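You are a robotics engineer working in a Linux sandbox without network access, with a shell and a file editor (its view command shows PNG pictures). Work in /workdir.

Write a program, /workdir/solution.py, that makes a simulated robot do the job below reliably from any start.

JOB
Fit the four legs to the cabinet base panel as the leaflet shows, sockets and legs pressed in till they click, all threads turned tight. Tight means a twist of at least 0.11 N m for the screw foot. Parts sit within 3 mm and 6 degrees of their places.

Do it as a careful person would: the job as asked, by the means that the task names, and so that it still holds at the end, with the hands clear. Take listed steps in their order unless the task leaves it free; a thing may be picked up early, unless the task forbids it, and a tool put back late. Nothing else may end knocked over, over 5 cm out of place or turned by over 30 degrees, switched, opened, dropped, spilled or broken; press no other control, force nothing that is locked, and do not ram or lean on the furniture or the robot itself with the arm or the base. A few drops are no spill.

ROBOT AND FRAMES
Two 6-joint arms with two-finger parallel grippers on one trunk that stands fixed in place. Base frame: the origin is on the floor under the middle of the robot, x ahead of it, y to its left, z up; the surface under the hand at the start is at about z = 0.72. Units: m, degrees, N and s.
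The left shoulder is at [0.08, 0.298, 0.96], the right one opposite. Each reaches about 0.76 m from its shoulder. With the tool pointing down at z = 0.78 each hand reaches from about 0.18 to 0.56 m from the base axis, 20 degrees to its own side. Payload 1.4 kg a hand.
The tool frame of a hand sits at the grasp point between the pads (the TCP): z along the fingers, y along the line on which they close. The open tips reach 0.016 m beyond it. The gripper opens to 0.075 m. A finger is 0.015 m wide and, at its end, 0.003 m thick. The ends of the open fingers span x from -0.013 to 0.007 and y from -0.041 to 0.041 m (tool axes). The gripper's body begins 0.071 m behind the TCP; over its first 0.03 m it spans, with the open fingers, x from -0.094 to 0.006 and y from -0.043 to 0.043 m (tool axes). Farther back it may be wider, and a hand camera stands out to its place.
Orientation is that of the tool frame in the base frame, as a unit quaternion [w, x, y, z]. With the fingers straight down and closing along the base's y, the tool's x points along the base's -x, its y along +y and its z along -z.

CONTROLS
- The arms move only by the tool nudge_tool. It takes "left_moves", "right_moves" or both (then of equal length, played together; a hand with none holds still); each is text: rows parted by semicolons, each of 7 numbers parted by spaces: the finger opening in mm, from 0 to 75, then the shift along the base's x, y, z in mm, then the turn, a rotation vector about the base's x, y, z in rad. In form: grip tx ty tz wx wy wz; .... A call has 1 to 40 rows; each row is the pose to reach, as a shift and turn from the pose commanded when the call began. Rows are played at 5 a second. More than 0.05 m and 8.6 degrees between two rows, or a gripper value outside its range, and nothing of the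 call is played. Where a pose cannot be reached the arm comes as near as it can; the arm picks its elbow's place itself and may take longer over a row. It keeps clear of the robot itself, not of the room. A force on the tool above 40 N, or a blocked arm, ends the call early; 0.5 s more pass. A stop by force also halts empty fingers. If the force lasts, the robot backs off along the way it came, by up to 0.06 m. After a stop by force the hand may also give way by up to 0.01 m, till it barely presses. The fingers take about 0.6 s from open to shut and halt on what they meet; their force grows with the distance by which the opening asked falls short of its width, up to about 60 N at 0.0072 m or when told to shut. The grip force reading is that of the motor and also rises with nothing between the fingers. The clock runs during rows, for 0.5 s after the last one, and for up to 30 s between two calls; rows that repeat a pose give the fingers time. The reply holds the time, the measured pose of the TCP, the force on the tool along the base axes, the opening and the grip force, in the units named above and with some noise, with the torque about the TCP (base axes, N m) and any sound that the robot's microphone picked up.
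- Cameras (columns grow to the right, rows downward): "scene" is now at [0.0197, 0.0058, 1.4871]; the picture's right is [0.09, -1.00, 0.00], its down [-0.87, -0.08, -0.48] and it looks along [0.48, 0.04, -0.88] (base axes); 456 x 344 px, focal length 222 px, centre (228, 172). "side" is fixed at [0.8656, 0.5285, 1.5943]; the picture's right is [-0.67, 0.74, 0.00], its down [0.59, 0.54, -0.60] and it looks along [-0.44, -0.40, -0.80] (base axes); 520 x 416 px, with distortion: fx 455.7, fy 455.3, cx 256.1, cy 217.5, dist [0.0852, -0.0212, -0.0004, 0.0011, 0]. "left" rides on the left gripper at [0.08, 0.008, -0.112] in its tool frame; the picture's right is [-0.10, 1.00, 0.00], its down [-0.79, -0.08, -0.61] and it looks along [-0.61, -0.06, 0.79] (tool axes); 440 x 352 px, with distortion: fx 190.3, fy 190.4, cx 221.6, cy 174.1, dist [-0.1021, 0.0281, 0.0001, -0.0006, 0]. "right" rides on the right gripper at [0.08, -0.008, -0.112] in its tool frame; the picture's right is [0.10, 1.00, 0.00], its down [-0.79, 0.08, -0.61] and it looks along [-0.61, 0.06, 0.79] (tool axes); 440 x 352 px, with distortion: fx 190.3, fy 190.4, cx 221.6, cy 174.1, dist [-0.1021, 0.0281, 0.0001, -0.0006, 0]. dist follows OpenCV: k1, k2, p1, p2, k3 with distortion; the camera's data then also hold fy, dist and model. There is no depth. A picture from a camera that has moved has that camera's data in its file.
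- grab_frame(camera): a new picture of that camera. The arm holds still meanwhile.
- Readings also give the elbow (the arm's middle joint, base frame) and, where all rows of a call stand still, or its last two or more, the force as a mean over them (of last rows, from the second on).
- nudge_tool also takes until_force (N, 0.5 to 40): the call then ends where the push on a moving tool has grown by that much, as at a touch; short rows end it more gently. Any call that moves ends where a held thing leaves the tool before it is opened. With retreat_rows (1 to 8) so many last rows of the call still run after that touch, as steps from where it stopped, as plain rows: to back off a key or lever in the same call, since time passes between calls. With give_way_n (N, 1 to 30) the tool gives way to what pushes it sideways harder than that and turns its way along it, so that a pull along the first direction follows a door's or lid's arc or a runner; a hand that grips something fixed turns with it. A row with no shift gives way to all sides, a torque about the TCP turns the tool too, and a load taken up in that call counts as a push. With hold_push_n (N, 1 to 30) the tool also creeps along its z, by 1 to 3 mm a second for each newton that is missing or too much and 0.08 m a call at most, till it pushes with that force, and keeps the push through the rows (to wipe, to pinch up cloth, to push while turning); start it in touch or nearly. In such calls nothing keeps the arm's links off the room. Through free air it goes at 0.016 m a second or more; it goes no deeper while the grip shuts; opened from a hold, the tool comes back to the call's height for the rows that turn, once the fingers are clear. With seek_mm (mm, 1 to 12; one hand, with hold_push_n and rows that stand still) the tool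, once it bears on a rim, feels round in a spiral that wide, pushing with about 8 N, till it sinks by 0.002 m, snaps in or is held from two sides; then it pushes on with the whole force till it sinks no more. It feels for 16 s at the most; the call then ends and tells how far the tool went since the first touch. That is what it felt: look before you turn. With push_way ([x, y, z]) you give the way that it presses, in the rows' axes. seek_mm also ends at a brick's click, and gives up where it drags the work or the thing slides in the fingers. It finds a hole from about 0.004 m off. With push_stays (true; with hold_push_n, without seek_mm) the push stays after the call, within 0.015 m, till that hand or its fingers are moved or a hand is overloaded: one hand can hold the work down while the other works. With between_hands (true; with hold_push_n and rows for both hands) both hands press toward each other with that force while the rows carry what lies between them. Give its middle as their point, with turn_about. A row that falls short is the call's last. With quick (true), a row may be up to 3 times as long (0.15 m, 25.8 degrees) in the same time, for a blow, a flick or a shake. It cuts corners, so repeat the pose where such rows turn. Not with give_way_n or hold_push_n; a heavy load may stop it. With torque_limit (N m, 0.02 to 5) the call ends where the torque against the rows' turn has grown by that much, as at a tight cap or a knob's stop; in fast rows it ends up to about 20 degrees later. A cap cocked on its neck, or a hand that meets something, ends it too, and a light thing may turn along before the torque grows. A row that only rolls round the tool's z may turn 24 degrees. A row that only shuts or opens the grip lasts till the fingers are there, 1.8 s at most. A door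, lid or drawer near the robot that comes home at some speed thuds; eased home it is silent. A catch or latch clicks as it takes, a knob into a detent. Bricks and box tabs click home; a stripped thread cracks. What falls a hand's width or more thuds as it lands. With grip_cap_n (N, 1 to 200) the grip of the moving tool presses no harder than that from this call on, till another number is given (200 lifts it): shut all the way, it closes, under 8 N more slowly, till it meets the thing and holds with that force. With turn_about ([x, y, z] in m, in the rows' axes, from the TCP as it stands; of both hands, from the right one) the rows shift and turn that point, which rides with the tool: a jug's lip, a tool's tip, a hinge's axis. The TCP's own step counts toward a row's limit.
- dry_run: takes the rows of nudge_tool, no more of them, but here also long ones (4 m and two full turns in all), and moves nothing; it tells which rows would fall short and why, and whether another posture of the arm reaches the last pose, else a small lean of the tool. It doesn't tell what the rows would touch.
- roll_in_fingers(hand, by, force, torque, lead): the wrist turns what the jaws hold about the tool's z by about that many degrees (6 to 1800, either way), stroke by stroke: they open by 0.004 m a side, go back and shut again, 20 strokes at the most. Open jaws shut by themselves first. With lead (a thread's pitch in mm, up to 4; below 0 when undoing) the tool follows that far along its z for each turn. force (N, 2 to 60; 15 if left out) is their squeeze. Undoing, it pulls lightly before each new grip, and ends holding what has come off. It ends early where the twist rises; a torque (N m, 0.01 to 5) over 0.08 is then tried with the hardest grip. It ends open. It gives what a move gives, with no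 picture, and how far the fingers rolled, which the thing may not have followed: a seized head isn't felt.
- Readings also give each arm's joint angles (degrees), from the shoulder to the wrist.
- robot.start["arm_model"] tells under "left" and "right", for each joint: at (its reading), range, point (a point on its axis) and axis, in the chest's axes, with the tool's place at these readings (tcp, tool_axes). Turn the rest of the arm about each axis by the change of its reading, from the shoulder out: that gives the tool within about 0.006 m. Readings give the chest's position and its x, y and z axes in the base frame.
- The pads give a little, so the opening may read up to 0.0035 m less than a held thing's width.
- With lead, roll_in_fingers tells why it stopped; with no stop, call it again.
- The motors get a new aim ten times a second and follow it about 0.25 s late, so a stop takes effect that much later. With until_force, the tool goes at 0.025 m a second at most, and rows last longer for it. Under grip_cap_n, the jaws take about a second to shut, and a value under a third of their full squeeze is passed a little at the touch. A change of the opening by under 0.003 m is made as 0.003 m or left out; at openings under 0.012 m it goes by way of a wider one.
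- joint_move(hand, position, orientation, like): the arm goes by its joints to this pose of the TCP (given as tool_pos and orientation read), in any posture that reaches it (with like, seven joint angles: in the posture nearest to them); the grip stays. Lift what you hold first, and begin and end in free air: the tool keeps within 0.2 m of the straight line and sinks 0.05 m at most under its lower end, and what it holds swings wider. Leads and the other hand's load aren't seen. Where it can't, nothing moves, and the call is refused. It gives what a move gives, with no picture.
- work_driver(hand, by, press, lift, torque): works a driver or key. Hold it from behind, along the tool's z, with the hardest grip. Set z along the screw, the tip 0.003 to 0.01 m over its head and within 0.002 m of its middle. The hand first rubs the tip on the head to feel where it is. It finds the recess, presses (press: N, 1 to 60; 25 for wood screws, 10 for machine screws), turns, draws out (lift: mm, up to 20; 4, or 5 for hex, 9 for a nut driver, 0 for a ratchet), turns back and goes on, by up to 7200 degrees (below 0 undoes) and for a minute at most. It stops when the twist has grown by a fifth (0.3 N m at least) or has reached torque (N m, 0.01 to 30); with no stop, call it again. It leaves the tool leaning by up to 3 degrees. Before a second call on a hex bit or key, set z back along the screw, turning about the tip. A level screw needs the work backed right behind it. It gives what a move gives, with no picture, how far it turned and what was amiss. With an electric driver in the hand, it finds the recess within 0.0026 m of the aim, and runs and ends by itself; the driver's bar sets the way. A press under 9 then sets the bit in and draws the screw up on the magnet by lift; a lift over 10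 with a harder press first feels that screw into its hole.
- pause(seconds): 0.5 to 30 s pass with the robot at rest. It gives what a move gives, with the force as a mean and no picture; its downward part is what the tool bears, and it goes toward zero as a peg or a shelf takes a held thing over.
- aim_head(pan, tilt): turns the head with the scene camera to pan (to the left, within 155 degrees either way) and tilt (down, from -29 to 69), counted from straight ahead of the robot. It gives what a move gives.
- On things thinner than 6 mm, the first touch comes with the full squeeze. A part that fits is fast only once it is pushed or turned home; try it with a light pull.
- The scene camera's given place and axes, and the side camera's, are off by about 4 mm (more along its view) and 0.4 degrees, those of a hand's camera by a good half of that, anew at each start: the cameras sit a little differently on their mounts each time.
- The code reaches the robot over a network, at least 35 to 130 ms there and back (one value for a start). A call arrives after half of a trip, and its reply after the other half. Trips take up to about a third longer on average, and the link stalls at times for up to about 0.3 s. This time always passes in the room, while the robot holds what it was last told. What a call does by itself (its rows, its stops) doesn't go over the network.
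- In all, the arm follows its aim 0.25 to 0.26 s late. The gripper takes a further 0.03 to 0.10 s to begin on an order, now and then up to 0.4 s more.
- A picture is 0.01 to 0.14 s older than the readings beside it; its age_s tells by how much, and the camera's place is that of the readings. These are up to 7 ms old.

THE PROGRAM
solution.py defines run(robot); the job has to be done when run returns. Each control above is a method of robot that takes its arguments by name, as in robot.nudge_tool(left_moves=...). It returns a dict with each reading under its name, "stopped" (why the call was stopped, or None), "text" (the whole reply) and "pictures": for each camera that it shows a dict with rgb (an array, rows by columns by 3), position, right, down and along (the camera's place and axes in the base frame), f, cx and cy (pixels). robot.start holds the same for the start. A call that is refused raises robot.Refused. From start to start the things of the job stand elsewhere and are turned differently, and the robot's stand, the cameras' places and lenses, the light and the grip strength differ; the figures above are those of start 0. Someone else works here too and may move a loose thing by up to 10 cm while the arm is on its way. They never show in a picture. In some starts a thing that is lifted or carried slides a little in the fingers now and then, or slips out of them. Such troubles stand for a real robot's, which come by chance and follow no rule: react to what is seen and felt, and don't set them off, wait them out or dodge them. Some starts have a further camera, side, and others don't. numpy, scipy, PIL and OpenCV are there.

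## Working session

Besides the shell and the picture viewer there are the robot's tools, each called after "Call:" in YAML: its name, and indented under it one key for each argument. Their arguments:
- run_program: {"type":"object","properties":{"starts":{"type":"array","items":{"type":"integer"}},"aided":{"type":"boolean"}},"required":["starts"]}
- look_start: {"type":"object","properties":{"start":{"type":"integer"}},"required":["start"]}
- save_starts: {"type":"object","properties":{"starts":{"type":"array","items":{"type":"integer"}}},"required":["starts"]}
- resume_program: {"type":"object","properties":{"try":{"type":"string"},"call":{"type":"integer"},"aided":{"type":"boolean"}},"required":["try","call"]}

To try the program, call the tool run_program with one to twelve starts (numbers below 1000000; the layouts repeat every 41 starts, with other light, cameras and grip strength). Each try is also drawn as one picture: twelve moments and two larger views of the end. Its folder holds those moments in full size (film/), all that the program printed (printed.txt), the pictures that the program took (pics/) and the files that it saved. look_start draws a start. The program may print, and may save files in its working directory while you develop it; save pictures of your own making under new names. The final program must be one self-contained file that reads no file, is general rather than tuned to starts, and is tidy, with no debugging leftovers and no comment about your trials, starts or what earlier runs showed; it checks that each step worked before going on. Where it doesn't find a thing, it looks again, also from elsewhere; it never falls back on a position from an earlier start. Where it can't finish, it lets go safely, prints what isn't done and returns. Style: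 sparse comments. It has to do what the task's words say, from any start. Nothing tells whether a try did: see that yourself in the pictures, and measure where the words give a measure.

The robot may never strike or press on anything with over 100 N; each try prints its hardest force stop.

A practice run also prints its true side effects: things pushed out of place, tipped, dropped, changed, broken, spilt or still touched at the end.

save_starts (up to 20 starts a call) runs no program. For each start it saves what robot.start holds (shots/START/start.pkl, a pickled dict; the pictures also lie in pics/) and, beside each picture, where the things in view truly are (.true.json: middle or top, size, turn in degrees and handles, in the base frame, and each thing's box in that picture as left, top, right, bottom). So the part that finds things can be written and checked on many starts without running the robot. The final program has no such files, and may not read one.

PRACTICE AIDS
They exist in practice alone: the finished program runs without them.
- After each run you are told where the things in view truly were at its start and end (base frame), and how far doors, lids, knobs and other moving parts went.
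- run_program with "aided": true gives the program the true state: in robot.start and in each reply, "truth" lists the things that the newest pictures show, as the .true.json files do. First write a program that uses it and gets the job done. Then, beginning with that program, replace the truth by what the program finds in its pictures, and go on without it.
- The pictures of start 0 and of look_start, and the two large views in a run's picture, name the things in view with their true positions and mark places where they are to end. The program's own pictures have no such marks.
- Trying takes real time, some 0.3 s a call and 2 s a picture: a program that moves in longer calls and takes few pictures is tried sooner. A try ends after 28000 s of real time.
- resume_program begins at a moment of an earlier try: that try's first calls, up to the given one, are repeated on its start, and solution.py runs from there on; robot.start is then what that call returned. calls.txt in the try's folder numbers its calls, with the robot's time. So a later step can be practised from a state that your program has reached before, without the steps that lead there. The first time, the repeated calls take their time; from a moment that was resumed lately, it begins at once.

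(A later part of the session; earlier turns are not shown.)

```bash
cd /workdir && cat src/c_view.py src/d_calib.py
```

```text
# ---------------------------------------------------------------- pictures

def camera_pose(picture):
    U, _, V = np.linalg.svd(np.array([picture['right'], picture['down'], picture['along']], float).T)
    return frame(U @ V, picture['position'])


def sample(image, q):
    flat = q.reshape(-1, q.shape[-2], 2).astype(np.float32)
    out = cv2.remap(image, flat[..., 0], flat[..., 1], cv2.INTER_CUBIC, borderMode=cv2.BORDER_REPLICATE)
    return out.reshape(q.shape[:-1] + image.shape[2:])


class View:
    """A picture with its camera's pose and the part of it that the gripper leaves free."""

    def __init__(self, picture):
        self.rgb = np.asarray(picture['rgb'], np.float32)[..., :3]
        self.grey = self.rgb.mean(2)
        self.tones = np.dstack([self.grey, self.rgb[..., 0] - self.rgb[..., 2]])
        self.focal = np.array([picture['f'], picture.get('fy', picture['f'])], float)
        self.centre = np.array([picture['cx'], picture['cy']], float)
        self.dist = np.array(picture.get('dist', np.zeros(5)), float)
        self.pose = camera_pose(picture)
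        self.free = np.zeros(self.grey.shape, np.uint8)
        self.free[3:-3, 3:-3] = 1
        self.held = []

    @property
    def eye(self):
        return self.pose[:3, 3]

    def pixels(self, P):
        c = (P - self.eye) @ self.pose[:3, :3]
        x, y = np.moveaxis(np.clip(c[..., :2] / np.maximum(c[..., 2:], 1e-3), -5, 5), -1, 0)
        k1, k2, p1, p2, k3 = self.dist
        r2 = x * x + y * y
        f = 1 + r2 * (k1 + r2 * (k2 + r2 * k3))
        return np.stack([x * f + 2 * p1 * x * y + p2 * (r2 + 2 * x * x),
                         y * f + 2 * p2 * x * y + p1 * (r2 + 2 * y * y)], -1) * self.focal + self.centre

    def shows(self, q):
        u, v = np.moveaxis(np.clip(np.round(q), 0, np.array(self.free.shape[::-1]) - 1).astype(int), -1, 0)
        return self.free[v, u] > 0

    def on_level(self, q, z):
        """Where the rays of these pixels meet a level plane."""
        K = np.array([[self.focal[0], 0, self.centre[0]], [0, self.focal[1], self.centre[1]], [0, 0, 1]])
        flat = cv2.undistortPoints(np.asarray(q, float).reshape(-1, 1, 2), K, self.dist)[:, 0]
        ray = rotate(self.pose, np.c_[flat, np.ones(len(flat))])
        return self.eye + ray * (z - self.eye[2]) / np.minimum(ray[:, 2:], -1e-3)

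    def cover(self, hulls):
        """Mask of the convex hulls of groups of points."""
        mask = np.zeros_like(self.free)
        for P in hulls:
            cv2.fillConvexPoly(mask, cv2.convexHull(np.round(self.pixels(P) * 8).astype(np.int32)), 1, shift=3)
        return mask

    def cover_body(self, body):
        return self.cover([carry(body.pose, s.corners()) for s in body.shape.solids])

    def block_gripper(self, tool, opening):
        hulls = [np.array([[x, y, z] for x in (0.004, -0.094) for y in (-0.052, 0.052) for z in (-0.056, -0.1)])]
        for side in (-1, 1):
            slices = finger_slices(opening, side)
            hulls += [np.vstack(pair) for pair in zip(slices, slices[1:])]
        mask = self.cover([carry(tool, P) for P in hulls])
        mask[np.flatnonzero(mask.any(1)).max() - 40:] = 1
        self.free[cv2.dilate(mask, np.ones((5, 5), np.uint8)) > 0] = 0

    def from_above(self, middle):
        """The view redrawn around a point as if its camera looked straight down, a millimetre to the pixel."""
        steps = np.arange(-140, 140) / 1000
        q = self.pixels(middle + np.stack(np.meshgrid(steps, -steps, 0), -1)[:, :, 0])
        x, y, z = 1000 * (self.eye - middle)
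        view = View(dict(rgb=sample(self.rgb, q), f=z, cx=140 + x, cy=140 - y,
                         position=self.eye, right=[1, 0, 0], down=[0, -1, 0], along=-UP))
        view.free, view.held = self.shows(q), self.held
        view.maps = edge_maps(view)[:, ::2, ::2]
        return view

    def normals(self, P, tangent, outward):
        q = self.pixels(P)
        n = unit(self.pixels(P + 1e-4 * tangent) - q)[..., ::-1] * [1, -1]
        return q, n * np.where(dot(self.pixels(P + 1e-4 * outward) - q, n) < 0, -1, 1)[..., None]

    def visible(self, edges, others):
        keep = self.shows(self.pixels(edges[0]))
        for body in others + self.held:
            keep &= ~body.hides(edges[0] + 0.003 * unit(self.eye - edges[0]), self.eye, -0.0005)
        return [a[keep] for a in edges]

    def match(self, edges, reach):
        """Look across each model edge for the one in the picture."""
        P, tangent, outward, style, weight = edges
        if not len(P):
            return Match(self, P, P[:, :2], P[:, :2], weight, weight)
        q, n = self.normals(P, tangent, outward)
        step = 0.25 if reach < 5 else 0.75
        span = round(0.75 / step)
        offsets = np.arange(-round(reach / step) - span, round(reach / step) + span + 1) * step
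        line = q[:, None] + n[:, None] * offsets[:, None]
        along = (n[:, ::-1] * [1, -1])[:, None]
        profile = sum(sample(self.tones, line + k * along) for k in (-1, 0, 1)) / 3
        rise, offsets = profile[:, 2 * span:] - profile[:, :-2 * span], offsets[span:-span]
        rise = np.where(style.any(1)[:, None], dot(rise, style[:, None]), 2 * np.linalg.norm(rise, axis=-1))
        rise = rise / (2 + 0.02 * profile[:, span:-span, 0].min(1, keepdims=True))
        inner = rise[:, 1:-1]
        peak = (inner >= rise[:, :-2]) & (inner >= rise[:, 2:]) & self.shows(line[:, span + 1:-span - 1])
        merit = peak * np.sqrt(np.maximum(inner, 0)) * (1 - 0.5 * (offsets[1:-1] / reach) ** 2)
        rows, best = np.arange(len(P)), merit.argmax(1) + 1
        a, b, c = (rise[rows, best + k] for k in (-1, 0, 1))
        found = offsets[best] + step * np.clip(0.5 * (a - c) / np.minimum(a - 2 * b + c, -1e-6), -1, 1)
        strength = (merit.max(1) > 0) * np.clip(b / 2 - 0.3, 0, 1)
        return Match(self, P, n, q + n * found[:, None], weight, strength)


class Match:
    def __init__(self, view, P, normal, target, weight, strength):
        self.view, self.P, self.normal, self.target = view, P, normal, target
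        self.weight, self.strength = weight, strength

    def misses(self, P):
        return dot(self.view.pixels(P) - self.target, self.normal)

    def linear(self, P, pivot, scale):
        """Misses in pixels, their slopes for a nudge of the points about the pivot, and robust weights."""
        miss = self.misses(P)
        slope = np.stack([self.misses(P + 1e-5 * e) - miss for e in np.eye(3)], 1) / 1e-5
        weight = self.weight * self.strength / (1 + (miss / scale) ** 2) ** 2
        return miss, np.c_[slope, np.cross(P - pivot, slope)], weight

    def unswollen(self, P, pivot, scale):
        """The same, allowing for an outline that shows a little wider or narrower all round."""
        miss, J, w = self.linear(P, pivot, scale)
        part = (1 - (1 + w.sum() * (SWELL / EDGE_NOISE) ** 2) ** -0.5) * w / (w.sum() + 1e-9)
        return miss - part @ miss, J - part @ J, w

    def support(self, scale=0.8):
        """Summed weight of the samples that lie on an edge, and of all of them."""
        on = self.strength * np.exp(-0.5 * (self.misses(self.P) / scale) ** 2)
        return np.array([dot(self.weight, on), self.weight.sum()])


EDGE_NOISE, SWELL = 0.9, 0.3


def close_to(guess, across, height, tilt, spun=3 * RAD):
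    return lambda pose: gap(guess, pose) / [across, across, height, tilt, tilt, spun]


def fit_body(body, views, others, prior=None, reaches=(4, 3, 2, 2)):
    """Move the body onto its edges in the views. prior(pose) gives misses in units of their spread."""
    prior = prior or close_to(body.pose, 0.01, 0.01, 20 * RAD, 40 * RAD)
    for reach in reaches:
        matches = [v.match(v.visible(body.edges(v.eye), others), reach) for v in views]
        local = [carry(inv(body.pose), m.P) for m in matches]
        for scale in (reach / 1.5, reach / 2.5):
            miss = prior(body.pose)
            J = np.stack([prior(nudged(body.pose, 1e-5 * e)) - miss for e in np.eye(6)], 1) / 1e-5
            H, g = J.T @ J + np.diag([1e3] * 3 + [3] * 3), J.T @ miss
            for m, P in zip(matches, local):
                miss, J, w = m.unswollen(carry(body.pose, P), body.pose[:3, 3], scale)
                H, g = H + J.T @ (J * w[:, None]) / EDGE_NOISE ** 2, g + J.T @ (w * miss) / EDGE_NOISE ** 2
            body.pose = nudged(body.pose, -np.linalg.solve(H, g))
    return support(body, views, others)


def support(body, views, others):
    return sum(v.match(v.visible(body.edges(v.eye), others), 2).support() for v in views)


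def share(held):
    """The part of an outline that was found, given its support."""
    return held[0] / max(held[1], 20)


def true_mount(picture, mount, opening):
    """The camera's pose in the tool frame, corrected by where it sees the fingers."""
    view, (P, *rest) = View(picture), finger_edges(opening)
    view.pose, offset = mount, np.zeros(3)
    for reach in (10, 7, 4, 3, 2):
        match = view.match([P + offset] + rest, reach)
        for scale in (reach / 1.5, reach / 3):
            miss, J, w = match.linear(P + offset, offset, scale)
            J = J[:, :3]
            offset -= np.linalg.solve(J.T @ (J * w[:, None]) + np.eye(3) / 0.004 ** 2, J.T @ (w * miss) + offset / 0.004 ** 2)
    return shift(*-offset) @ mount


def edge_maps(view):
    """For 16 directions, how well each pixel passes for a sharp signed edge, then for one of either sign."""
    fine, coarse = (np.array(np.gradient(cv2.GaussianBlur(view.tones, (0, 0), size), axis=(1, 0))) for size in (1.1, 3.5))
    slope = np.sqrt((fine ** 2 + coarse ** 2).sum((0, 3)) + (0.4 + 0.004 * view.grey) ** 2)
    rise = np.tensordot(ring(16)[:, :2], fine, 1) / slope[..., None]
    maps = np.vstack([np.maximum(rise[..., 0], 0), np.linalg.norm(rise, axis=-1)]) ** 4 - 0.15
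    return (maps * view.free).astype(np.float32)


def edge_scores(shape, poses, view, others, middle, places):
    """How well each pose fits the edges in a view from above, when its middle is slid to each of the places."""
    slide = np.round((view.pixels(places) - view.pixels(middle)) / 2).astype(int)
    low, size = slide.min(0), np.ptp(slide, axis=0) + 1
    edges = shape.edges(carry(inv(poses), view.eye))
    count = edges[-1].shape[1]
    best = np.argsort(-edges[-1] * (1 + np.arange(count) % 2), 1)[:, :count // 2]
    P, tangent, outward, style, weight = (a[np.arange(len(poses))[:, None], best] for a in edges)
    P = carry(poses, P)
    q, n = view.normals(P, rotate(poses, tangent), rotate(poses, outward))
    for body in others + view.held:
        if body.distance(middle) < 0.08:
            weight = weight * ~body.hides(P, view.eye, 0.004)
    heading = np.arctan2(n[..., 1], n[..., 0]) + np.pi * (style[..., 0] < 0)
    kind = np.round(heading / (np.pi / 8)).astype(int) % 16 + 16 * ~style.any(-1)
    pad = 40 + int(np.abs(slide).max())
    windows = np.lib.stride_tricks.sliding_window_view(np.pad(view.maps, ((0, 0), (pad, pad), (pad, pad))), size[::-1], (1, 2))
    at = np.clip(np.round(q / 2).astype(int) + low + pad, 0, np.array(windows.shape[2:0:-1]) - 1)
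    index = (slide[:, 1] - low[1]) * size[0] + slide[:, 0] - low[0]
    return np.array([(w @ windows[kind[i], at[i, :, 1], at[i, :, 0]].reshape(len(w), -1))[index]
                     for i, w in enumerate(weight.astype(np.float32))])


def search_body(shape, rotations, views, others, middle, extent, keep):
    """Try the shape in all these rotations with its middle around a point; the best distinct poses."""
    steps = [np.arange(-e, e + 1e-6, 0.002) for e in extent]
    places = middle + np.stack(np.meshgrid(*steps), -1).reshape(-1, 3)
    poses, scores = frame(rotations, middle - rotations @ shape.middle), np.zeros(len(rotations))
    for batch in np.array_split(np.arange(len(poses)), len(poses) // 200 + 1):
        total = sum(edge_scores(shape, poses[batch], view, others, middle, places) for view in views)
        poses[batch, :3, 3] += places[total.argmax(1)] - middle
        scores[batch] = total.max(1)
    found = []
    for i in np.argsort(-scores):
        if all(unlike(shape, poses[i], other.pose) for other in found):
            found.append(Body(shape, poses[i]))
        if len(found) == keep:
            break
    return found


def unlike(shape, A, B, distance=0.008, angle=20 * RAD):
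    twisted = shape is SOCKET and abs(dot(A[:3, 0], B[:3, 0])) < np.cos(1.3 * angle)
    return twisted or np.linalg.norm(A[:3, 3] - B[:3, 3]) > distance or angle_between(A[:3, 2], B[:3, 2]) > angle


# ---------------------------------------------------------------- calibration

class Calibration:
    """One Gaussian estimate of the table's height, the three slabs' places and the errors of head and arms.

    An arm's error is: mount (6), joint offsets (6), sag (6), tool (6) and a rest that fades as it moves (6).
    """

    HEAD, ARMS = slice(10, 16), {'left': slice(16, 46), 'right': slice(46, 76)}
    REST = np.repeat([0.001, 0.2 * RAD], 3)
    SHAPES = (PANEL, BOARD, BOARD)

    def __init__(self, table):
        arm = np.diag(np.r_[np.repeat([0.004, 0.7 * RAD], 3), np.array([0.5, 0.6, 0.7, 3.5, 2.5, 3]) * RAD,
                            np.array([0.03, 0.05, 0.1, 0.3, 0.3, 0.2]) * RAD, np.repeat([0.0015, 0.3 * RAD], 3), self.REST])
        # With the hand pointing down the fingertips read about right, so the mount makes up for the wrist's offsets.
        arm[:2] += np.array([[0.245, 0, 0], [0, -0.1, -0.045]]) @ arm[9:12]
        self.x, self.cov = np.zeros(76), np.diag(np.r_[0.002, np.zeros(9), np.repeat([0.005, 0.4 * RAD], 3), np.zeros(60)] ** 2)
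        for k in self.ARMS.values():
            self.x[k][12:18], self.cov[k, k] = np.array([0, 0.02, 0.07, 0.35, 0.25, 0]) * RAD, arm @ arm.T
        self.x[0] = table
        self.known = [False] * 3

    @property
    def table(self):
        return self.x[0]

    def slab(self, i):
        x, y, yaw = self.x[1 + 3 * i:4 + 3 * i]
        c, s, z = np.cos(yaw), np.sin(yaw), self.table + self.SHAPES[i].length
        return Body(self.SHAPES[i], np.array([[c, -s, 0, x], [s, c, 0, y], [0, 0, 1, z], [0, 0, 0, 1]]))

    def slabs(self):
        return [self.slab(i) for i in range(3) if self.known[i]]

    def loosen(self, i, distance, angle):
        k = np.arange(1 + 3 * i, 4 + 3 * i)
        self.cov[k, k] += np.array([distance, distance, angle]) ** 2

    def place_slab(self, i, place):
        if i == 0 and self.known[0]:
            place[2] += np.pi * round((self.x[3] - place[2]) / np.pi)
        self.x[1 + 3 * i:4 + 3 * i], self.known[i] = place, True
        self.loosen(i, 0.008, 3 * RAD)

    def forget(self):
        """Start again from the first doubts about head and arms."""
        fresh = Calibration(self.table)
        self.x[self.HEAD.start:], self.cov = fresh.x[self.HEAD.start:], fresh.cov
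        for i in np.flatnonzero(self.known):
            self.loosen(i, 0.008, 3 * RAD)

    def fade(self, side, travel):
        k = np.arange(self.ARMS[side].stop - 6, self.ARMS[side].stop)
        keep = np.exp(-travel / 0.15)
        self.x[k] *= keep
        self.cov[k] *= keep
        self.cov[:, k] *= keep
        self.cov[k, k] += (1 - keep ** 2) * self.REST ** 2

    def jolt(self, side, times=2):
        """Allow for the arm having been bent by a load."""
        k = np.arange(self.ARMS[side].stop - 6, self.ARMS[side].stop)
        self.cov[k, k] += (times * self.REST) ** 2

    def true_pose(self, side, chain, read):
        e = self.x[self.ARMS[side]]
        _, points, axes = chain.forward(chain.inverse(read))
        slip = e[6:12] + e[12:18] * chain.gravity(read, points, axes)
        links = swing(axes * slip[..., None], points)
        T = read @ nudged(np.eye(4), e[18:24])
        for i in range(5, -1, -1):
            T = links[..., i, :, :] @ T
        return nudged(shift(*e[:3]) @ swing(e[3:6], chain.base) @ T, e[24:])

    def read_pose(self, side, chain, true):
        read = true
        for _ in range(3):
            read = true @ inv(self.true_pose(side, chain, read)) @ read
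        return read

    def arm_slopes(self, side, chain, read, pivot):
        """How the state nudges the hand about the pivot."""
        def about(points, axes):
            return np.c_[np.cross(axes, pivot - points), axes].T

        _, points, axes = chain.forward(chain.inverse(read))
        R, p, eye, slide = read[:3, :3].T, read[:3, 3], np.eye(3), np.eye(6)[:, :3]
        joints = about(points, axes)
        slopes = np.zeros((6, 76))
        slopes[:, self.ARMS[side]] = np.c_[slide, about(chain.base, eye), joints, joints * chain.gravity(read, points, axes),
                                           slide @ R.T, about(p, R), slide, about(p, eye)]
        return slopes

    def absorb(self, view, locate, slopes, others):
        """Fit the slabs, with the parts seated on the panel, in a view that locate() poses. Gives each slab's support."""
        def slab_slopes(i):
            moves = np.zeros((6, 76))
            moves[2, 0] = moves[0, 1 + 3 * i] = moves[1, 2 + 3 * i] = moves[5, 3 + 3 * i] = 1
            moves[:3, 3 + 3 * i] = np.cross(UP, pivot - self.slab(i).pose[:3, 3])
            return moves - slopes

        def matched(i, reach):
            pose = self.slab(i).pose
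            edges = view.visible(self.slab(i).edges(view.eye), others + [self.slab(k) for k in used if k != i])
            if reach > 5:
                edges = [a[np.abs(carry(inv(pose), edges[0])[:, :2] / self.SHAPES[i].half).max(1) > 0.99] for a in edges]
            if i == 0:
                moved = pose @ inv(panel.pose)
                more = [(carry(moved, P), tangent, outward, style, 0.4 * weight) for P, tangent, outward, style, weight in riders]
                edges = [np.concatenate(column) for column in zip(edges, *more)]
            return view.match(edges, reach)

        def descend(start, reaches):
            self.x = start
            for reach in reaches:
                locate()
                matches = {i: matched(i, reach) for i in used}
                local = {i: carry(inv(self.slab(i).pose), matches[i].P) for i in used}
                for scale in (reach / 2, reach / 4):
                    H, g = np.zeros((76, 76)), np.zeros(76)
                    for i, m in matches.items():
                        miss, J, w = m.linear(carry(self.slab(i).pose, local[i]), pivot, scale)
                        J, w = J @ slab_slopes(i), w / max(EDGE_NOISE, scale) ** 2
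                        H, g = H + J.T @ (J * w[:, None]), g + J.T @ (w * (J @ (self.x - prior) - miss))
                    cov = np.linalg.solve(np.eye(76) + self.cov @ H, self.cov)
                    self.x = prior + cov @ g
                    locate()
            held = {i: matched(i, 2).support() for i in used}
            return sum(held.values()), held, self.x, (cov + cov.T) / 2

        prior, pivot, panel = self.x.copy(), view.eye.copy(), self.slab(0)
        riders = [view.visible(part.edges(view.eye), [panel] + [other for other in others if other is not part])
                  for part in others if part.seat is not None]
        used = [i for i in range(3) if self.known[i]]
        doubt = {}
        for i in used:
            m = matched(i, 2)
            J = m.linear(m.P, pivot, 1)[1] @ slab_slopes(i)
            if len(J) > 10:
                doubt[i] = np.sqrt(np.percentile(dot(J @ self.cov, J), 80))
        used = list(doubt)
        while used:
            widest = np.clip(3 * max(doubt[i] for i in used), 3, 27)
            reaches = [r for r in widest * 0.6 ** np.arange(6) if r > 2.5] + [2, 2]
            best = descend(prior, reaches)
            for k in range(12 if widest > 6 else 4):
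                if best[0][0] < 0.7 * best[0][1]:
                    guess = np.random.default_rng(k).multivariate_normal(prior, (1 + k % 3) * self.cov, check_valid='ignore')
                    best = max(best, descend(guess, reaches), key=lambda b: b[0][0])
            found = {i: on / (total + 1e-6) for i, (on, total) in best[1].items()}
            worst = min(used, key=found.get)
            if found[worst] > 0.45 and best[0][0] > 0.62 * best[0][1]:
                self.x, self.cov = best[2:]
                locate()
                return {i: best[1].get(i, doubt[i]) for i in doubt}
            used.remove(worst)
            doubt[worst] = best[1][worst]
        self.x = prior
        locate()
        return doubt


def find_slabs(view, table):
    """Place and heading of the panel and the two boards in a picture of the whole table."""
    def best(shape, tone, taken):
        cell, centre = 0.004, np.array([0.48, 0.0])
        grid = np.stack(np.meshgrid(*[np.arange(-0.8, 0.8, cell)] * 2, indexing='ij'), -1)
        a, b = np.round(shape.half / cell).astype(int)
        found = (-np.inf, None)
        for yaw in np.arange(0, 180, 3) * RAD:
            P = grid @ turn(yaw * UP)[:2, :2].T + centre
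            top = sample(tone, view.pixels(np.dstack([P, np.full(P.shape[:2], table + shape.length)])))
            along = [cv2.blur(top, (2 * b - 3, 2)), cv2.blur(top, (2, 2 * a - 3))]
            sides = np.array([np.roll(along[k], -s * (h - 2), k) - np.roll(along[k], -s * (h + 2), k)
                              for k, h in enumerate((a, b)) for s in (-1, 1)])
            score = np.sqrt(np.maximum(sides, 0)).sum(0) + 0.05 * cv2.blur(top, (2 * b, 2 * a))
            score[(np.abs(P - centre) > [0.22, 0.66]).any(-1)] = -np.inf
            for place in taken:
                score[np.linalg.norm(P - place[:2], axis=-1) < 0.17] = -np.inf
            k = np.unravel_index(score.argmax(), score.shape)
            found = max(found, (score[k], np.r_[P[k], yaw]), key=lambda f: f[0])
        return found[1]

    colour = view.rgb.max(2) - view.rgb.min(2)
    places = [best(PANEL, view.grey - colour, [])]
    for _ in range(2):
        place = best(BOARD, view.tones[..., 1], places)
        if dot(place[:2] - places[0][:2], np.array([-np.sin(place[2]), np.cos(place[2])])) < 0:
            place[2] += np.pi
        places.append(place)
    return places[:1] + sorted(places[1:], key=lambda place: -place[1])
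```

```bash
cd /workdir && cat src/e_arm.py src/f_scan.py src/g_rig.py
```

```text
# ---------------------------------------------------------------- arms

class Setback(Exception):
    """A step did not work; the job goes on after a new look."""


OPEN = 0.075
FLIPPED = spin(np.pi, 1)
ROBOT_BED = Body(Shape('bed', [Solid((0.3, 0.46), -0.3, 0)], [loop(ring(4), 0, 1)], ANY), shift(-0.135, 0, 0.875))


def blend(A, B, f):
    return nudged(A, np.multiply.outer(f, gap(A, B)))


def step_sizes(poses):
    """Distance and angle from each pose to the next."""
    cos = (np.einsum('nij,nij->n', poses[1:, :3, :3], poses[:-1, :3, :3]) - 1) / 2
    return np.linalg.norm(np.diff(poses[:, :3, 3], axis=0), axis=1), np.arccos(np.clip(cos, -1, 1))


class Arm:
    def __init__(self, rig, side):
        self.rig, self.side, start = rig, side, rig.robot.start
        self.chain = Chain(start['arm_model'][side], np.array(start['chest position']))
        self.outward = 1 if side == 'left' else -1
        self.given_mount = inv(self.read) @ camera_pose(start['pictures'][side])
        self.mount = true_mount(start['pictures'][side], self.given_mount, self.opening)
        self.grip, self.held, self.parked = OPEN, None, False

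    @property
    def read(self):
        return frame(from_quaternion(self.reading('orientation')), self.reading('tool_pos'))

    @property
    def pose(self):
        return self.rig.calibration.true_pose(self.side, self.chain, self.read)

    @property
    def opening(self):
        return self.reading('gripper_width')

    def reading(self, name):
        return np.array(self.rig.last[f'{self.side}_{name}'], float)

    def to_read(self, pose):
        return self.rig.calibration.read_pose(self.side, self.chain, pose)

    def joints(self, pose):
        return self.chain.inverse(self.to_read(pose))

    def strain(self, pose):
        """Cost of a posture, high near the joints' limits and infinite beyond them."""
        slack = self.chain.slack(self.joints(pose)) / RAD
        return np.where(slack > 0, np.maximum(1 - slack / 25, 0) ** 2 + 3 * np.maximum(1 - slack / 5, 0), np.inf)

    def outline(self):
        points = hand_points(max(self.grip, self.opening))
        return np.vstack([points, self.held.surface]) if self.held else points

    def play(self, reads, grips=None, start=None, **options):
        """Run poses (as the arm reads them) as the rows of one call, counted from start or from where it is."""
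        before = self.read
        start = before if start is None else start
        grips = np.broadcast_to(self.grip if grips is None else grips, len(reads))
        rows = '; '.join(' '.join(f'{v:.5f}' for v in (1000 * g, *gap(start, T) * np.repeat([1000, 1], 3)))
                         for T, g in zip(reads, grips))
        reply = self.rig.call('nudge_tool', **{f'{self.side}_moves': rows}, **options)
        self.grip, self.parked = float(grips[-1]), False
        self.come_to_rest()
        moved = gap(before, self.read)
        self.rig.calibration.fade(self.side, np.linalg.norm(moved[:3]) + 0.15 * np.linalg.norm(moved[3:]))
        if self.held and self.opening < 0.75 * WIDTH[self.held.shape]:
            name, self.held = self.held.shape.name, None
            raise Setback(f'the {name} slipped out of the fingers')
        return reply

    def come_to_rest(self):
        """Wait till the arm stands still: it swings on for a while, above all when stretched out."""
        stretched = self.chain.inverse(self.read)[2] < 55 * RAD
        for _ in range(5):
            before = self.read
            self.rig.call('pause', seconds=1 if stretched else 0.5)
            if np.linalg.norm(gap(before, self.read)[:3]) < 0.0004:
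                break

    def paced(self, reads, step, angle):
        """Rows along a path that keep to these steps, hurry no joint and end softly, lest the links swing."""
        path = np.array([self.read, *reads])
        counts = (np.max(np.divide(step_sizes(path), [[step], [angle]]), 0) * 3 + 1).astype(int)
        path = np.vstack([path[:1]] + [blend(A, B, np.arange(1, n + 1) / n) for A, B, n in zip(path, path[1:], counts)])
        joints = np.abs(np.diff(self.chain.inverse(path), axis=0)).max(1)
        effort = np.r_[0, np.cumsum(np.max(np.divide([*step_sizes(path), joints], [[step], [angle], [9 * RAD]]), 0) + 1e-9)]
        marks = effort[-1] - np.r_[0, 0.12, 0.5, np.arange(1.2, effort[-1])]
        at = np.interp(marks[marks > 0][::-1], effort, np.arange(len(path))) - 1e-9
        return [blend(path[int(k)], path[int(k) + 1], k % 1) for k in np.maximum(at, 0)]

    def follow(self, reads, step=0.045, angle=8 * RAD, grip=None, **options):
        while len(reads):
            rows = self.paced(reads, step, angle)
            count = min(40, np.sum(np.cumsum(step_sizes(np.array([self.read] + rows))[1]) < 172 * RAD))
            reply = self.play(rows[:count], grip, **options)
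            reads = [] if reply['stopped'] else rows[count:]
        return reply

    def line(self, *poses, **options):
        return self.follow(self.to_read(np.array(poses)), **options)

    def settle(self, pose, within=0.0007):
        for _ in range(3):
            miss = gap(self.pose, pose)
            if np.linalg.norm(miss[:3] * [1, 1, 0.5]) < within and np.linalg.norm(miss[3:]) < 0.6 * RAD:
                break
            self.line(blend(self.pose, pose, 0.7 if np.linalg.norm(miss[:3]) < 0.002 else 1), step=0.02)

    def set_grip(self, opening, **options):
        return self.play([self.read], opening, **options)

    def route(self, goal):
        """Joint-space path to the goal that keeps clear of everything, by way of raised postures if need be."""
        def raised(q, k):
            return np.clip(q + np.array([0, -9, 0, 9, 0, 0]) * k * RAD, *self.chain.LIMITS)

        def clearance(q):
            tools = self.rig.calibration.true_pose(self.side, self.chain, self.chain.forward(q)[0])
            return self.rig.headroom(carry(tools, outline)).min(-1)

        outline = self.outline()
        first, last = self.chain.inverse(self.read), self.joints(goal)
        ends = clearance(np.array([first, last])) - 0.003
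        best = (-np.inf, None)
        for a, b in ((0, 0), (1, 0), (0, 1), (1, 1), (2, 1), (1, 2), (2, 2), (3, 3), (4, 4)):
            stops = [first] + [raised(q, k) for q, k in ((first, a), (last, b)) if k] + [last]
            path = np.vstack([np.linspace(p, q, int(np.abs(q - p).max() / (2 * RAD)) + 2)[1:] for p, q in zip(stops, stops[1:])])
            away = np.abs(path[:, None] - [first, last]).max(-1)
            spare = (clearance(path) - np.minimum((ends + 0.04 * away).min(1), 0.025)).min()
            best = max(best, (spare, path), key=lambda option: option[0])
            if spare > 0:
                break
        if best[0] < -0.015:
            raise Setback('no clear way for the hand')
        return self.chain.forward(best[1])[0]

    def travel(self, goal, grip=None):
        for other in self.rig.arms:
            if other is not self:
                other.park()
        reply = self.follow(self.route(goal), grip=grip)
        if np.linalg.norm(self.pose[:3, 3] - goal[:3, 3]) > 0.02:
            raise Setback(f"the {self.side} hand stopped on its way ({reply['stopped']})")

    def park(self):
        if not self.parked:
            self.parked = True
            try:
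                self.travel(shift(*self.chain.base + [0.05, 0.19 * self.outward, 0.04]) @ spin(self.outward * 70 * RAD) @ FLIPPED)
            finally:
                self.parked = True

    def snap(self):
        """Take a picture and refine the calibration with the slabs in it."""
        calibration = self.rig.calibration
        view = View(self.rig.call('grab_frame', camera=self.side)['pictures'][self.side])
        read = view.pose @ inv(self.given_mount)

        def locate():
            view.tool = calibration.true_pose(self.side, self.chain, read)
            view.pose = view.tool @ self.mount
            view.held = [Body(self.held.shape, view.tool @ self.held.pose)] if self.held else []

        locate()
        view.block_gripper(view.tool, self.opening)
        slopes = calibration.arm_slopes(self.side, self.chain, read, view.eye)
        view.support = calibration.absorb(view, locate, slopes, self.rig.parts)
        return view

    def look(self, slab=None):
        """A view in which the given slab is found, if need be some way off."""
        calibration = self.rig.calibration
        before = calibration.x.copy(), calibration.cov.copy()
        for doubt, least in ((0, 0.6), (0.001, 0.6), (0.004, 0.6), (0.012, 0.5)):
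            if doubt:
                calibration.loosen(slab, doubt, 8 * doubt)
                calibration.jolt(self.side)
            view = self.snap()
            if slab not in view.support or share(view.support[slab]) > least:
                return view
            calibration.x, calibration.cov = before[0].copy(), before[1].copy()
        raise Setback(f'the {calibration.SHAPES[slab].name} is not where it was')

    def viewpoint(self, target, distance, earlier, along):
        """Cost and tool pose for seeing a point ahead of the fingertips, from another side than the earlier views."""
        axes = leaning(ball_of_axes(12 * RAD, 48 * RAD))[:, None]
        tools = (frame(axes) @ spin(np.arange(0, 360, 15) * RAD) @ FLIPPED).reshape(-1, 4, 4)
        sight = rotate(tools @ self.mount, unit(np.array([0, -0.42, 1])))
        tools[:, :3, 3] = target - distance * sight - rotate(tools, self.mount[:3, 3])
        cost = self.strain(tools) + ((angle_between(sight, -UP) - 25 * RAD) / (20 * RAD)) ** 2
        cost += 0.3 * np.abs(self.joints(tools) - self.chain.inverse(self.read))[:, 3:].max(1)
        for view in earlier:
            cost += 4 * np.maximum(1 - angle_between(sight, target - view.eye) / (40 * RAD), 0)
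        if along is not None:
            cost += 8 * np.maximum(1 - np.abs(dot(sight, along)) / 0.6, 0)
        best = np.argsort(cost)[:250]
        room = self.rig.headroom(carry(tools[best], self.outline())).min(1)
        cost = np.where(room > 0.02, cost[best], np.inf)
        for body in self.rig.bodies():
            if body.distance(target) > 0.012:
                cost += 3 * body.hides(target + 0 * sight[best], target - distance * sight[best])
        return cost.min(), tools[best[cost.argmin()]]

    def look_at(self, target, distance, earlier=(), along=None, slab=None):
        for farther in (1, 1.15, 1.35, 1.7):
            cost, tool = self.viewpoint(target, distance * farther, earlier, along)
            if np.isfinite(cost):
                self.travel(tool, OPEN)
                return self.look(slab)
        raise Setback('no place to look from')


# ---------------------------------------------------------------- telling things from the table

def disc(radius):
    return cv2.getStructuringElement(cv2.MORPH_ELLIPSE, (2 * max(1, round(radius)) + 1,) * 2)


def blur(image, size):
    return cv2.GaussianBlur(image.astype(np.float32), (0, 0), size)


def background(tones, surface, spread, scale):
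    """The tones of a plain surface as they would be with nothing on it."""
    usual = np.median(tones[surface], 0) if surface.any() else np.zeros(2)
    plain = surface & (np.abs(tones - usual) < [0.4, 0.15]).all(-1)
    for size in (0.06 * scale, 0.035 * scale):
        smooth = usual + blur((tones - usual) * plain[..., None], size) / (blur(plain, size)[..., None] + 1e-6)
        plain &= np.linalg.norm(tones - smooth, axis=-1) < 1.5 * spread
    return smooth


class Scan:
    """A picture read against the bare table and the slabs."""

    def __init__(self, view, rig):
        self.view, self.rig, self.table, self.slabs = view, rig, rig.calibration.table, rig.calibration.slabs()
        pixels = np.stack(np.indices(view.grey.shape)[::-1], -1)
        P = self.ground = view.on_level(pixels, self.table).reshape(*view.grey.shape, 3)
        self.scale = view.focal[0] / (1.15 * (view.eye[2] - self.table))
        self.tones = blur(np.dstack([np.log(view.grey + 8), view.tones[..., 1] / (view.grey + 8)]), 0.002 * self.scale)
        self.from_slabs = np.min([slab.distance(P) for slab in self.slabs], 0)
        self.region = (view.free > 0) & (np.abs(P[..., :2] - [0.48, 0]) < [0.28, 0.95]).all(-1)
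        self.region &= (angle_between(view.eye - P, UP) < 55 * RAD) & ~ROBOT_BED.hides(P, view.eye, -0.01)
        self.region &= (P[..., 0] < rig.leaflet[0] + 0.02) | (np.abs(P[..., 1] - rig.leaflet[1]) > 0.25)
        self.bare = ~np.any([self.around(view.cover_body(slab), 0.003) for slab in self.slabs], 0)

    def around(self, mask, distance):
        return cv2.dilate(mask.astype(np.uint8), disc(distance * self.scale)) > 0

    def free_area(self):
        """Lines (normal, offset) that bound the plain table top on the left and the right."""
        near = self.region & self.bare & (self.from_slabs < 0.12)
        miss = self.tones - np.median(self.tones[near], 0)
        plain = self.region & ((np.abs(miss + [0.1, 0]) < [0.65, 0.13]).all(-1) | ~self.bare)
        labels = cv2.connectedComponents(cv2.morphologyEx(plain.astype(np.uint8), cv2.MORPH_OPEN, disc(0.012 * self.scale)))[1]
        main = np.bincount(labels[near & (labels > 0)]).argmax()
        hull = cv2.convexHull(self.ground[labels == main][:, :2].astype(np.float32))
        corners = cv2.approxPolyDP(hull, 0.006, True)[:, 0].astype(float)
        normals = unit(np.roll(corners, -1, 0) - corners)[:, ::-1] * [1, -1]
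        normals *= np.sign(dot(normals, corners - corners.mean(0)))[:, None]
        return np.c_[normals, dot(normals, corners)][np.abs(normals[:, 1]) > 0.5]

    def spots(self):
        """Strength and place of what may be a part: first the dark things, then those of any tone."""
        view = self.view
        region = self.region & (inside(self.rig.area, self.ground) > 0.008)
        region &= ~self.around(sum((view.cover_body(part) for part in self.rig.parts + view.held), 0 * view.free), 0.005)
        holes = [carry(slab.pose, slot[:3, 3] * [1, 1, 0] + HOLE[shape] * ring(16))
                 for slab in self.slabs[1:] for shape, slot in BOARD_SLOTS]
        region &= view.cover(holes) == 0
        miss = self.tones - background(self.tones, region & self.bare, 0.06, self.scale)
        dark = region * np.clip(-miss[..., 0] - 1.5 * np.abs(miss[..., 1]), 0, 1)
        shade = np.where(miss[..., 0] < 0, 0.7 * np.exp(-self.from_slabs / 0.02), 0)
        odd = (region & self.bare) * (np.linalg.norm(miss, axis=-1) - shade - 0.04)
        for slab, spread in zip(self.slabs, (0.08, 0.25, 0.25)):
            top = region & ~self.around(view.cover([carry(slab.pose, slab.shape.corners[4:])]) == 0, 0.003)
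            miss = self.tones - background(self.tones, top, spread, self.scale)
            odd[top] = 0.7 * (np.linalg.norm(miss, axis=-1) - spread)[top]
        return (self.peaks(blur(dark, 0.011 * self.scale) / 0.35),
                self.peaks(blur(np.clip(odd, 0, 0.3), 0.016 * self.scale) / 0.05))

    def peaks(self, score):
        found = []
        for row, column in np.argwhere((score >= cv2.dilate(score, disc(0.025 * self.scale))) & (score > 1)):
            place = self.view.on_level([column, row], self.table + 0.022)[0]
            for slab in self.slabs:
                above = self.view.on_level([column, row], slab.pose[2, 3] + 0.018)[0]
                if (np.abs(carry(inv(slab.pose), above)[:2]) < slab.shape.half).all():
                    place = above
            found.append((score[row, column], place))
        return sorted((spot for spot in found if self.rig.margin(spot[1]) > 0), key=lambda spot: -spot[0])


def inside(area, P):
    return (area[:, 2] - P[..., :2] @ area[:, :2].T).min(-1)


class Rig:
    """The robot with what it knows of the table."""

    def __init__(self, robot):
        self.robot, self.last = robot, robot.start
        self.calibration = Calibration(0.72)
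        self.parts, self.area, self.leaflet, self.clicks = [], None, None, 0
        self.unsure = self.muddled = True
        self.arms = [Arm(self, 'left'), Arm(self, 'right')]

    def call(self, name, **arguments):
        reply = getattr(self.robot, name)(**arguments)
        if 'left_tool_pos' in reply:
            self.last = reply
        self.clicks += any(sound in str(reply.get('heard')) for sound in ('snap', 'click'))
        return reply

    def bodies(self, but=None):
        return self.calibration.slabs() + [part for part in self.parts if part is not but]

    def missing(self):
        known = [body.shape for body in self.parts + [arm.held for arm in self.arms if arm.held]]
        return [shape for shape in SET_HEIGHT if known.count(shape) < 4]

    def nearest_arm(self, place):
        return min(self.arms, key=lambda arm: np.linalg.norm((place - arm.chain.base)[:2]))

    def open_seats(self, shape):
        """The places still to be filled with parts of this shape."""
        filled = [part.seat for part in self.parts if part.shape is shape]
        panel = self.calibration.slab(0).pose
        return [Part(shape, panel @ shift(*at + SET_HEIGHT[shape] * UP), self.calibration, 0, seat)
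                for seat, at in enumerate(PANEL.seats) if seat not in filled]

    def places(self, shape):
        """Where a part of this shape may stand sunk in: the boards' slots and the open seats."""
        return [Part(shape, self.calibration.slab(i).pose @ slot, self.calibration, i)
                for i in (1, 2) for kind, slot in BOARD_SLOTS if kind is shape] + self.open_seats(shape)

    def place_of(self, body):
        return next((place for place in self.places(body.shape) if not unlike(body.shape, body.pose, place.pose, 0.011)), None)

    def slab_under(self, point):
        slabs = enumerate(self.calibration.slabs())
        return next((i for i, slab in slabs if slab.distance(np.r_[point[:2], slab.middle[2]]) < 0), None)

    def ground(self, point):
        """The place on the table or a slab that lies plumb with a point."""
        i = self.slab_under(point)
        return np.r_[point[:2], self.calibration.table if i is None else self.calibration.slab(i).pose[2, 3]]

    def clearance(self, P, but=None):
        """Distance of points from the table and all that is known to stand on it."""
        height = P[..., 2] - self.calibration.table
        room = np.minimum(height, ROBOT_BED.distance(P))
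        if self.area is None:
            return room
        low, high = P.reshape(-1, 3).min(0), P.reshape(-1, 3).max(0)
        for body in self.bodies(but):
            middle, reach = body.middle, body.shape.radius + 0.04
            if np.linalg.norm(middle - np.clip(middle, low, high)) < reach:
                near = (np.abs(P - middle) < reach).all(-1)
                room[near] = np.minimum(room[near], body.distance(P[near]))
        return np.minimum(room, self.margin(P))

    def margin(self, P):
        """Distance of points from the leaflet, which leans back behind the panel, and from what flanks the free area."""
        height, (x, y) = P[..., 2] - self.calibration.table, self.leaflet
        leaflet = np.maximum.reduce([0.92 * (x - P[..., 0]) + 0.39 * height, height - 0.28, np.abs(P[..., 1] - y) - 0.31])
        return np.minimum(leaflet, np.maximum(inside(self.area, P), height - 0.10))

    def headroom(self, P):
        """Clearance for a hand on its way, which stays high while parts are unaccounted for."""
        return np.minimum(self.clearance(P), P[..., 2] - self.calibration.table - (0.085 if self.missing() else 0.025))

    def overview(self):
        """A scan of the whole table with the arms out of the way."""
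        for arm in self.arms:
            arm.park()
        if np.abs(np.array(self.last['head pan, tilt']) - [0, 60]).max() > 1:
            self.call('aim_head', pan=0, tilt=60)
        calibration = self.calibration
        view = View(self.call('grab_frame', camera='scene')['pictures']['scene'])
        given, slopes = view.pose, np.eye(76)[calibration.HEAD]

        def locate():
            view.pose = nudged(given, calibration.x[calibration.HEAD])

        def lost(least):
            view.support = calibration.absorb(view, locate, slopes, self.parts)
            return [i for i in range(3) if i not in view.support or share(view.support[i]) < least]

        locate()
        for i in range(3):
            calibration.loosen(i, 0.002, 1 * RAD)
        moved = lost(0.55)
        if moved:
            places = find_slabs(view, calibration.table)
            for i in moved:
                calibration.place_slab(i, places[i])
            if 0 in lost(0.4):
                raise Setback('the panel cannot be made out')
        if self.leaflet is None:
            self.leaflet = calibration.slab(0).surface[:, 0].max() + 0.015, calibration.slab(0).middle[1]
        scan = Scan(view, self)
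        self.area = scan.free_area()
        return scan
```

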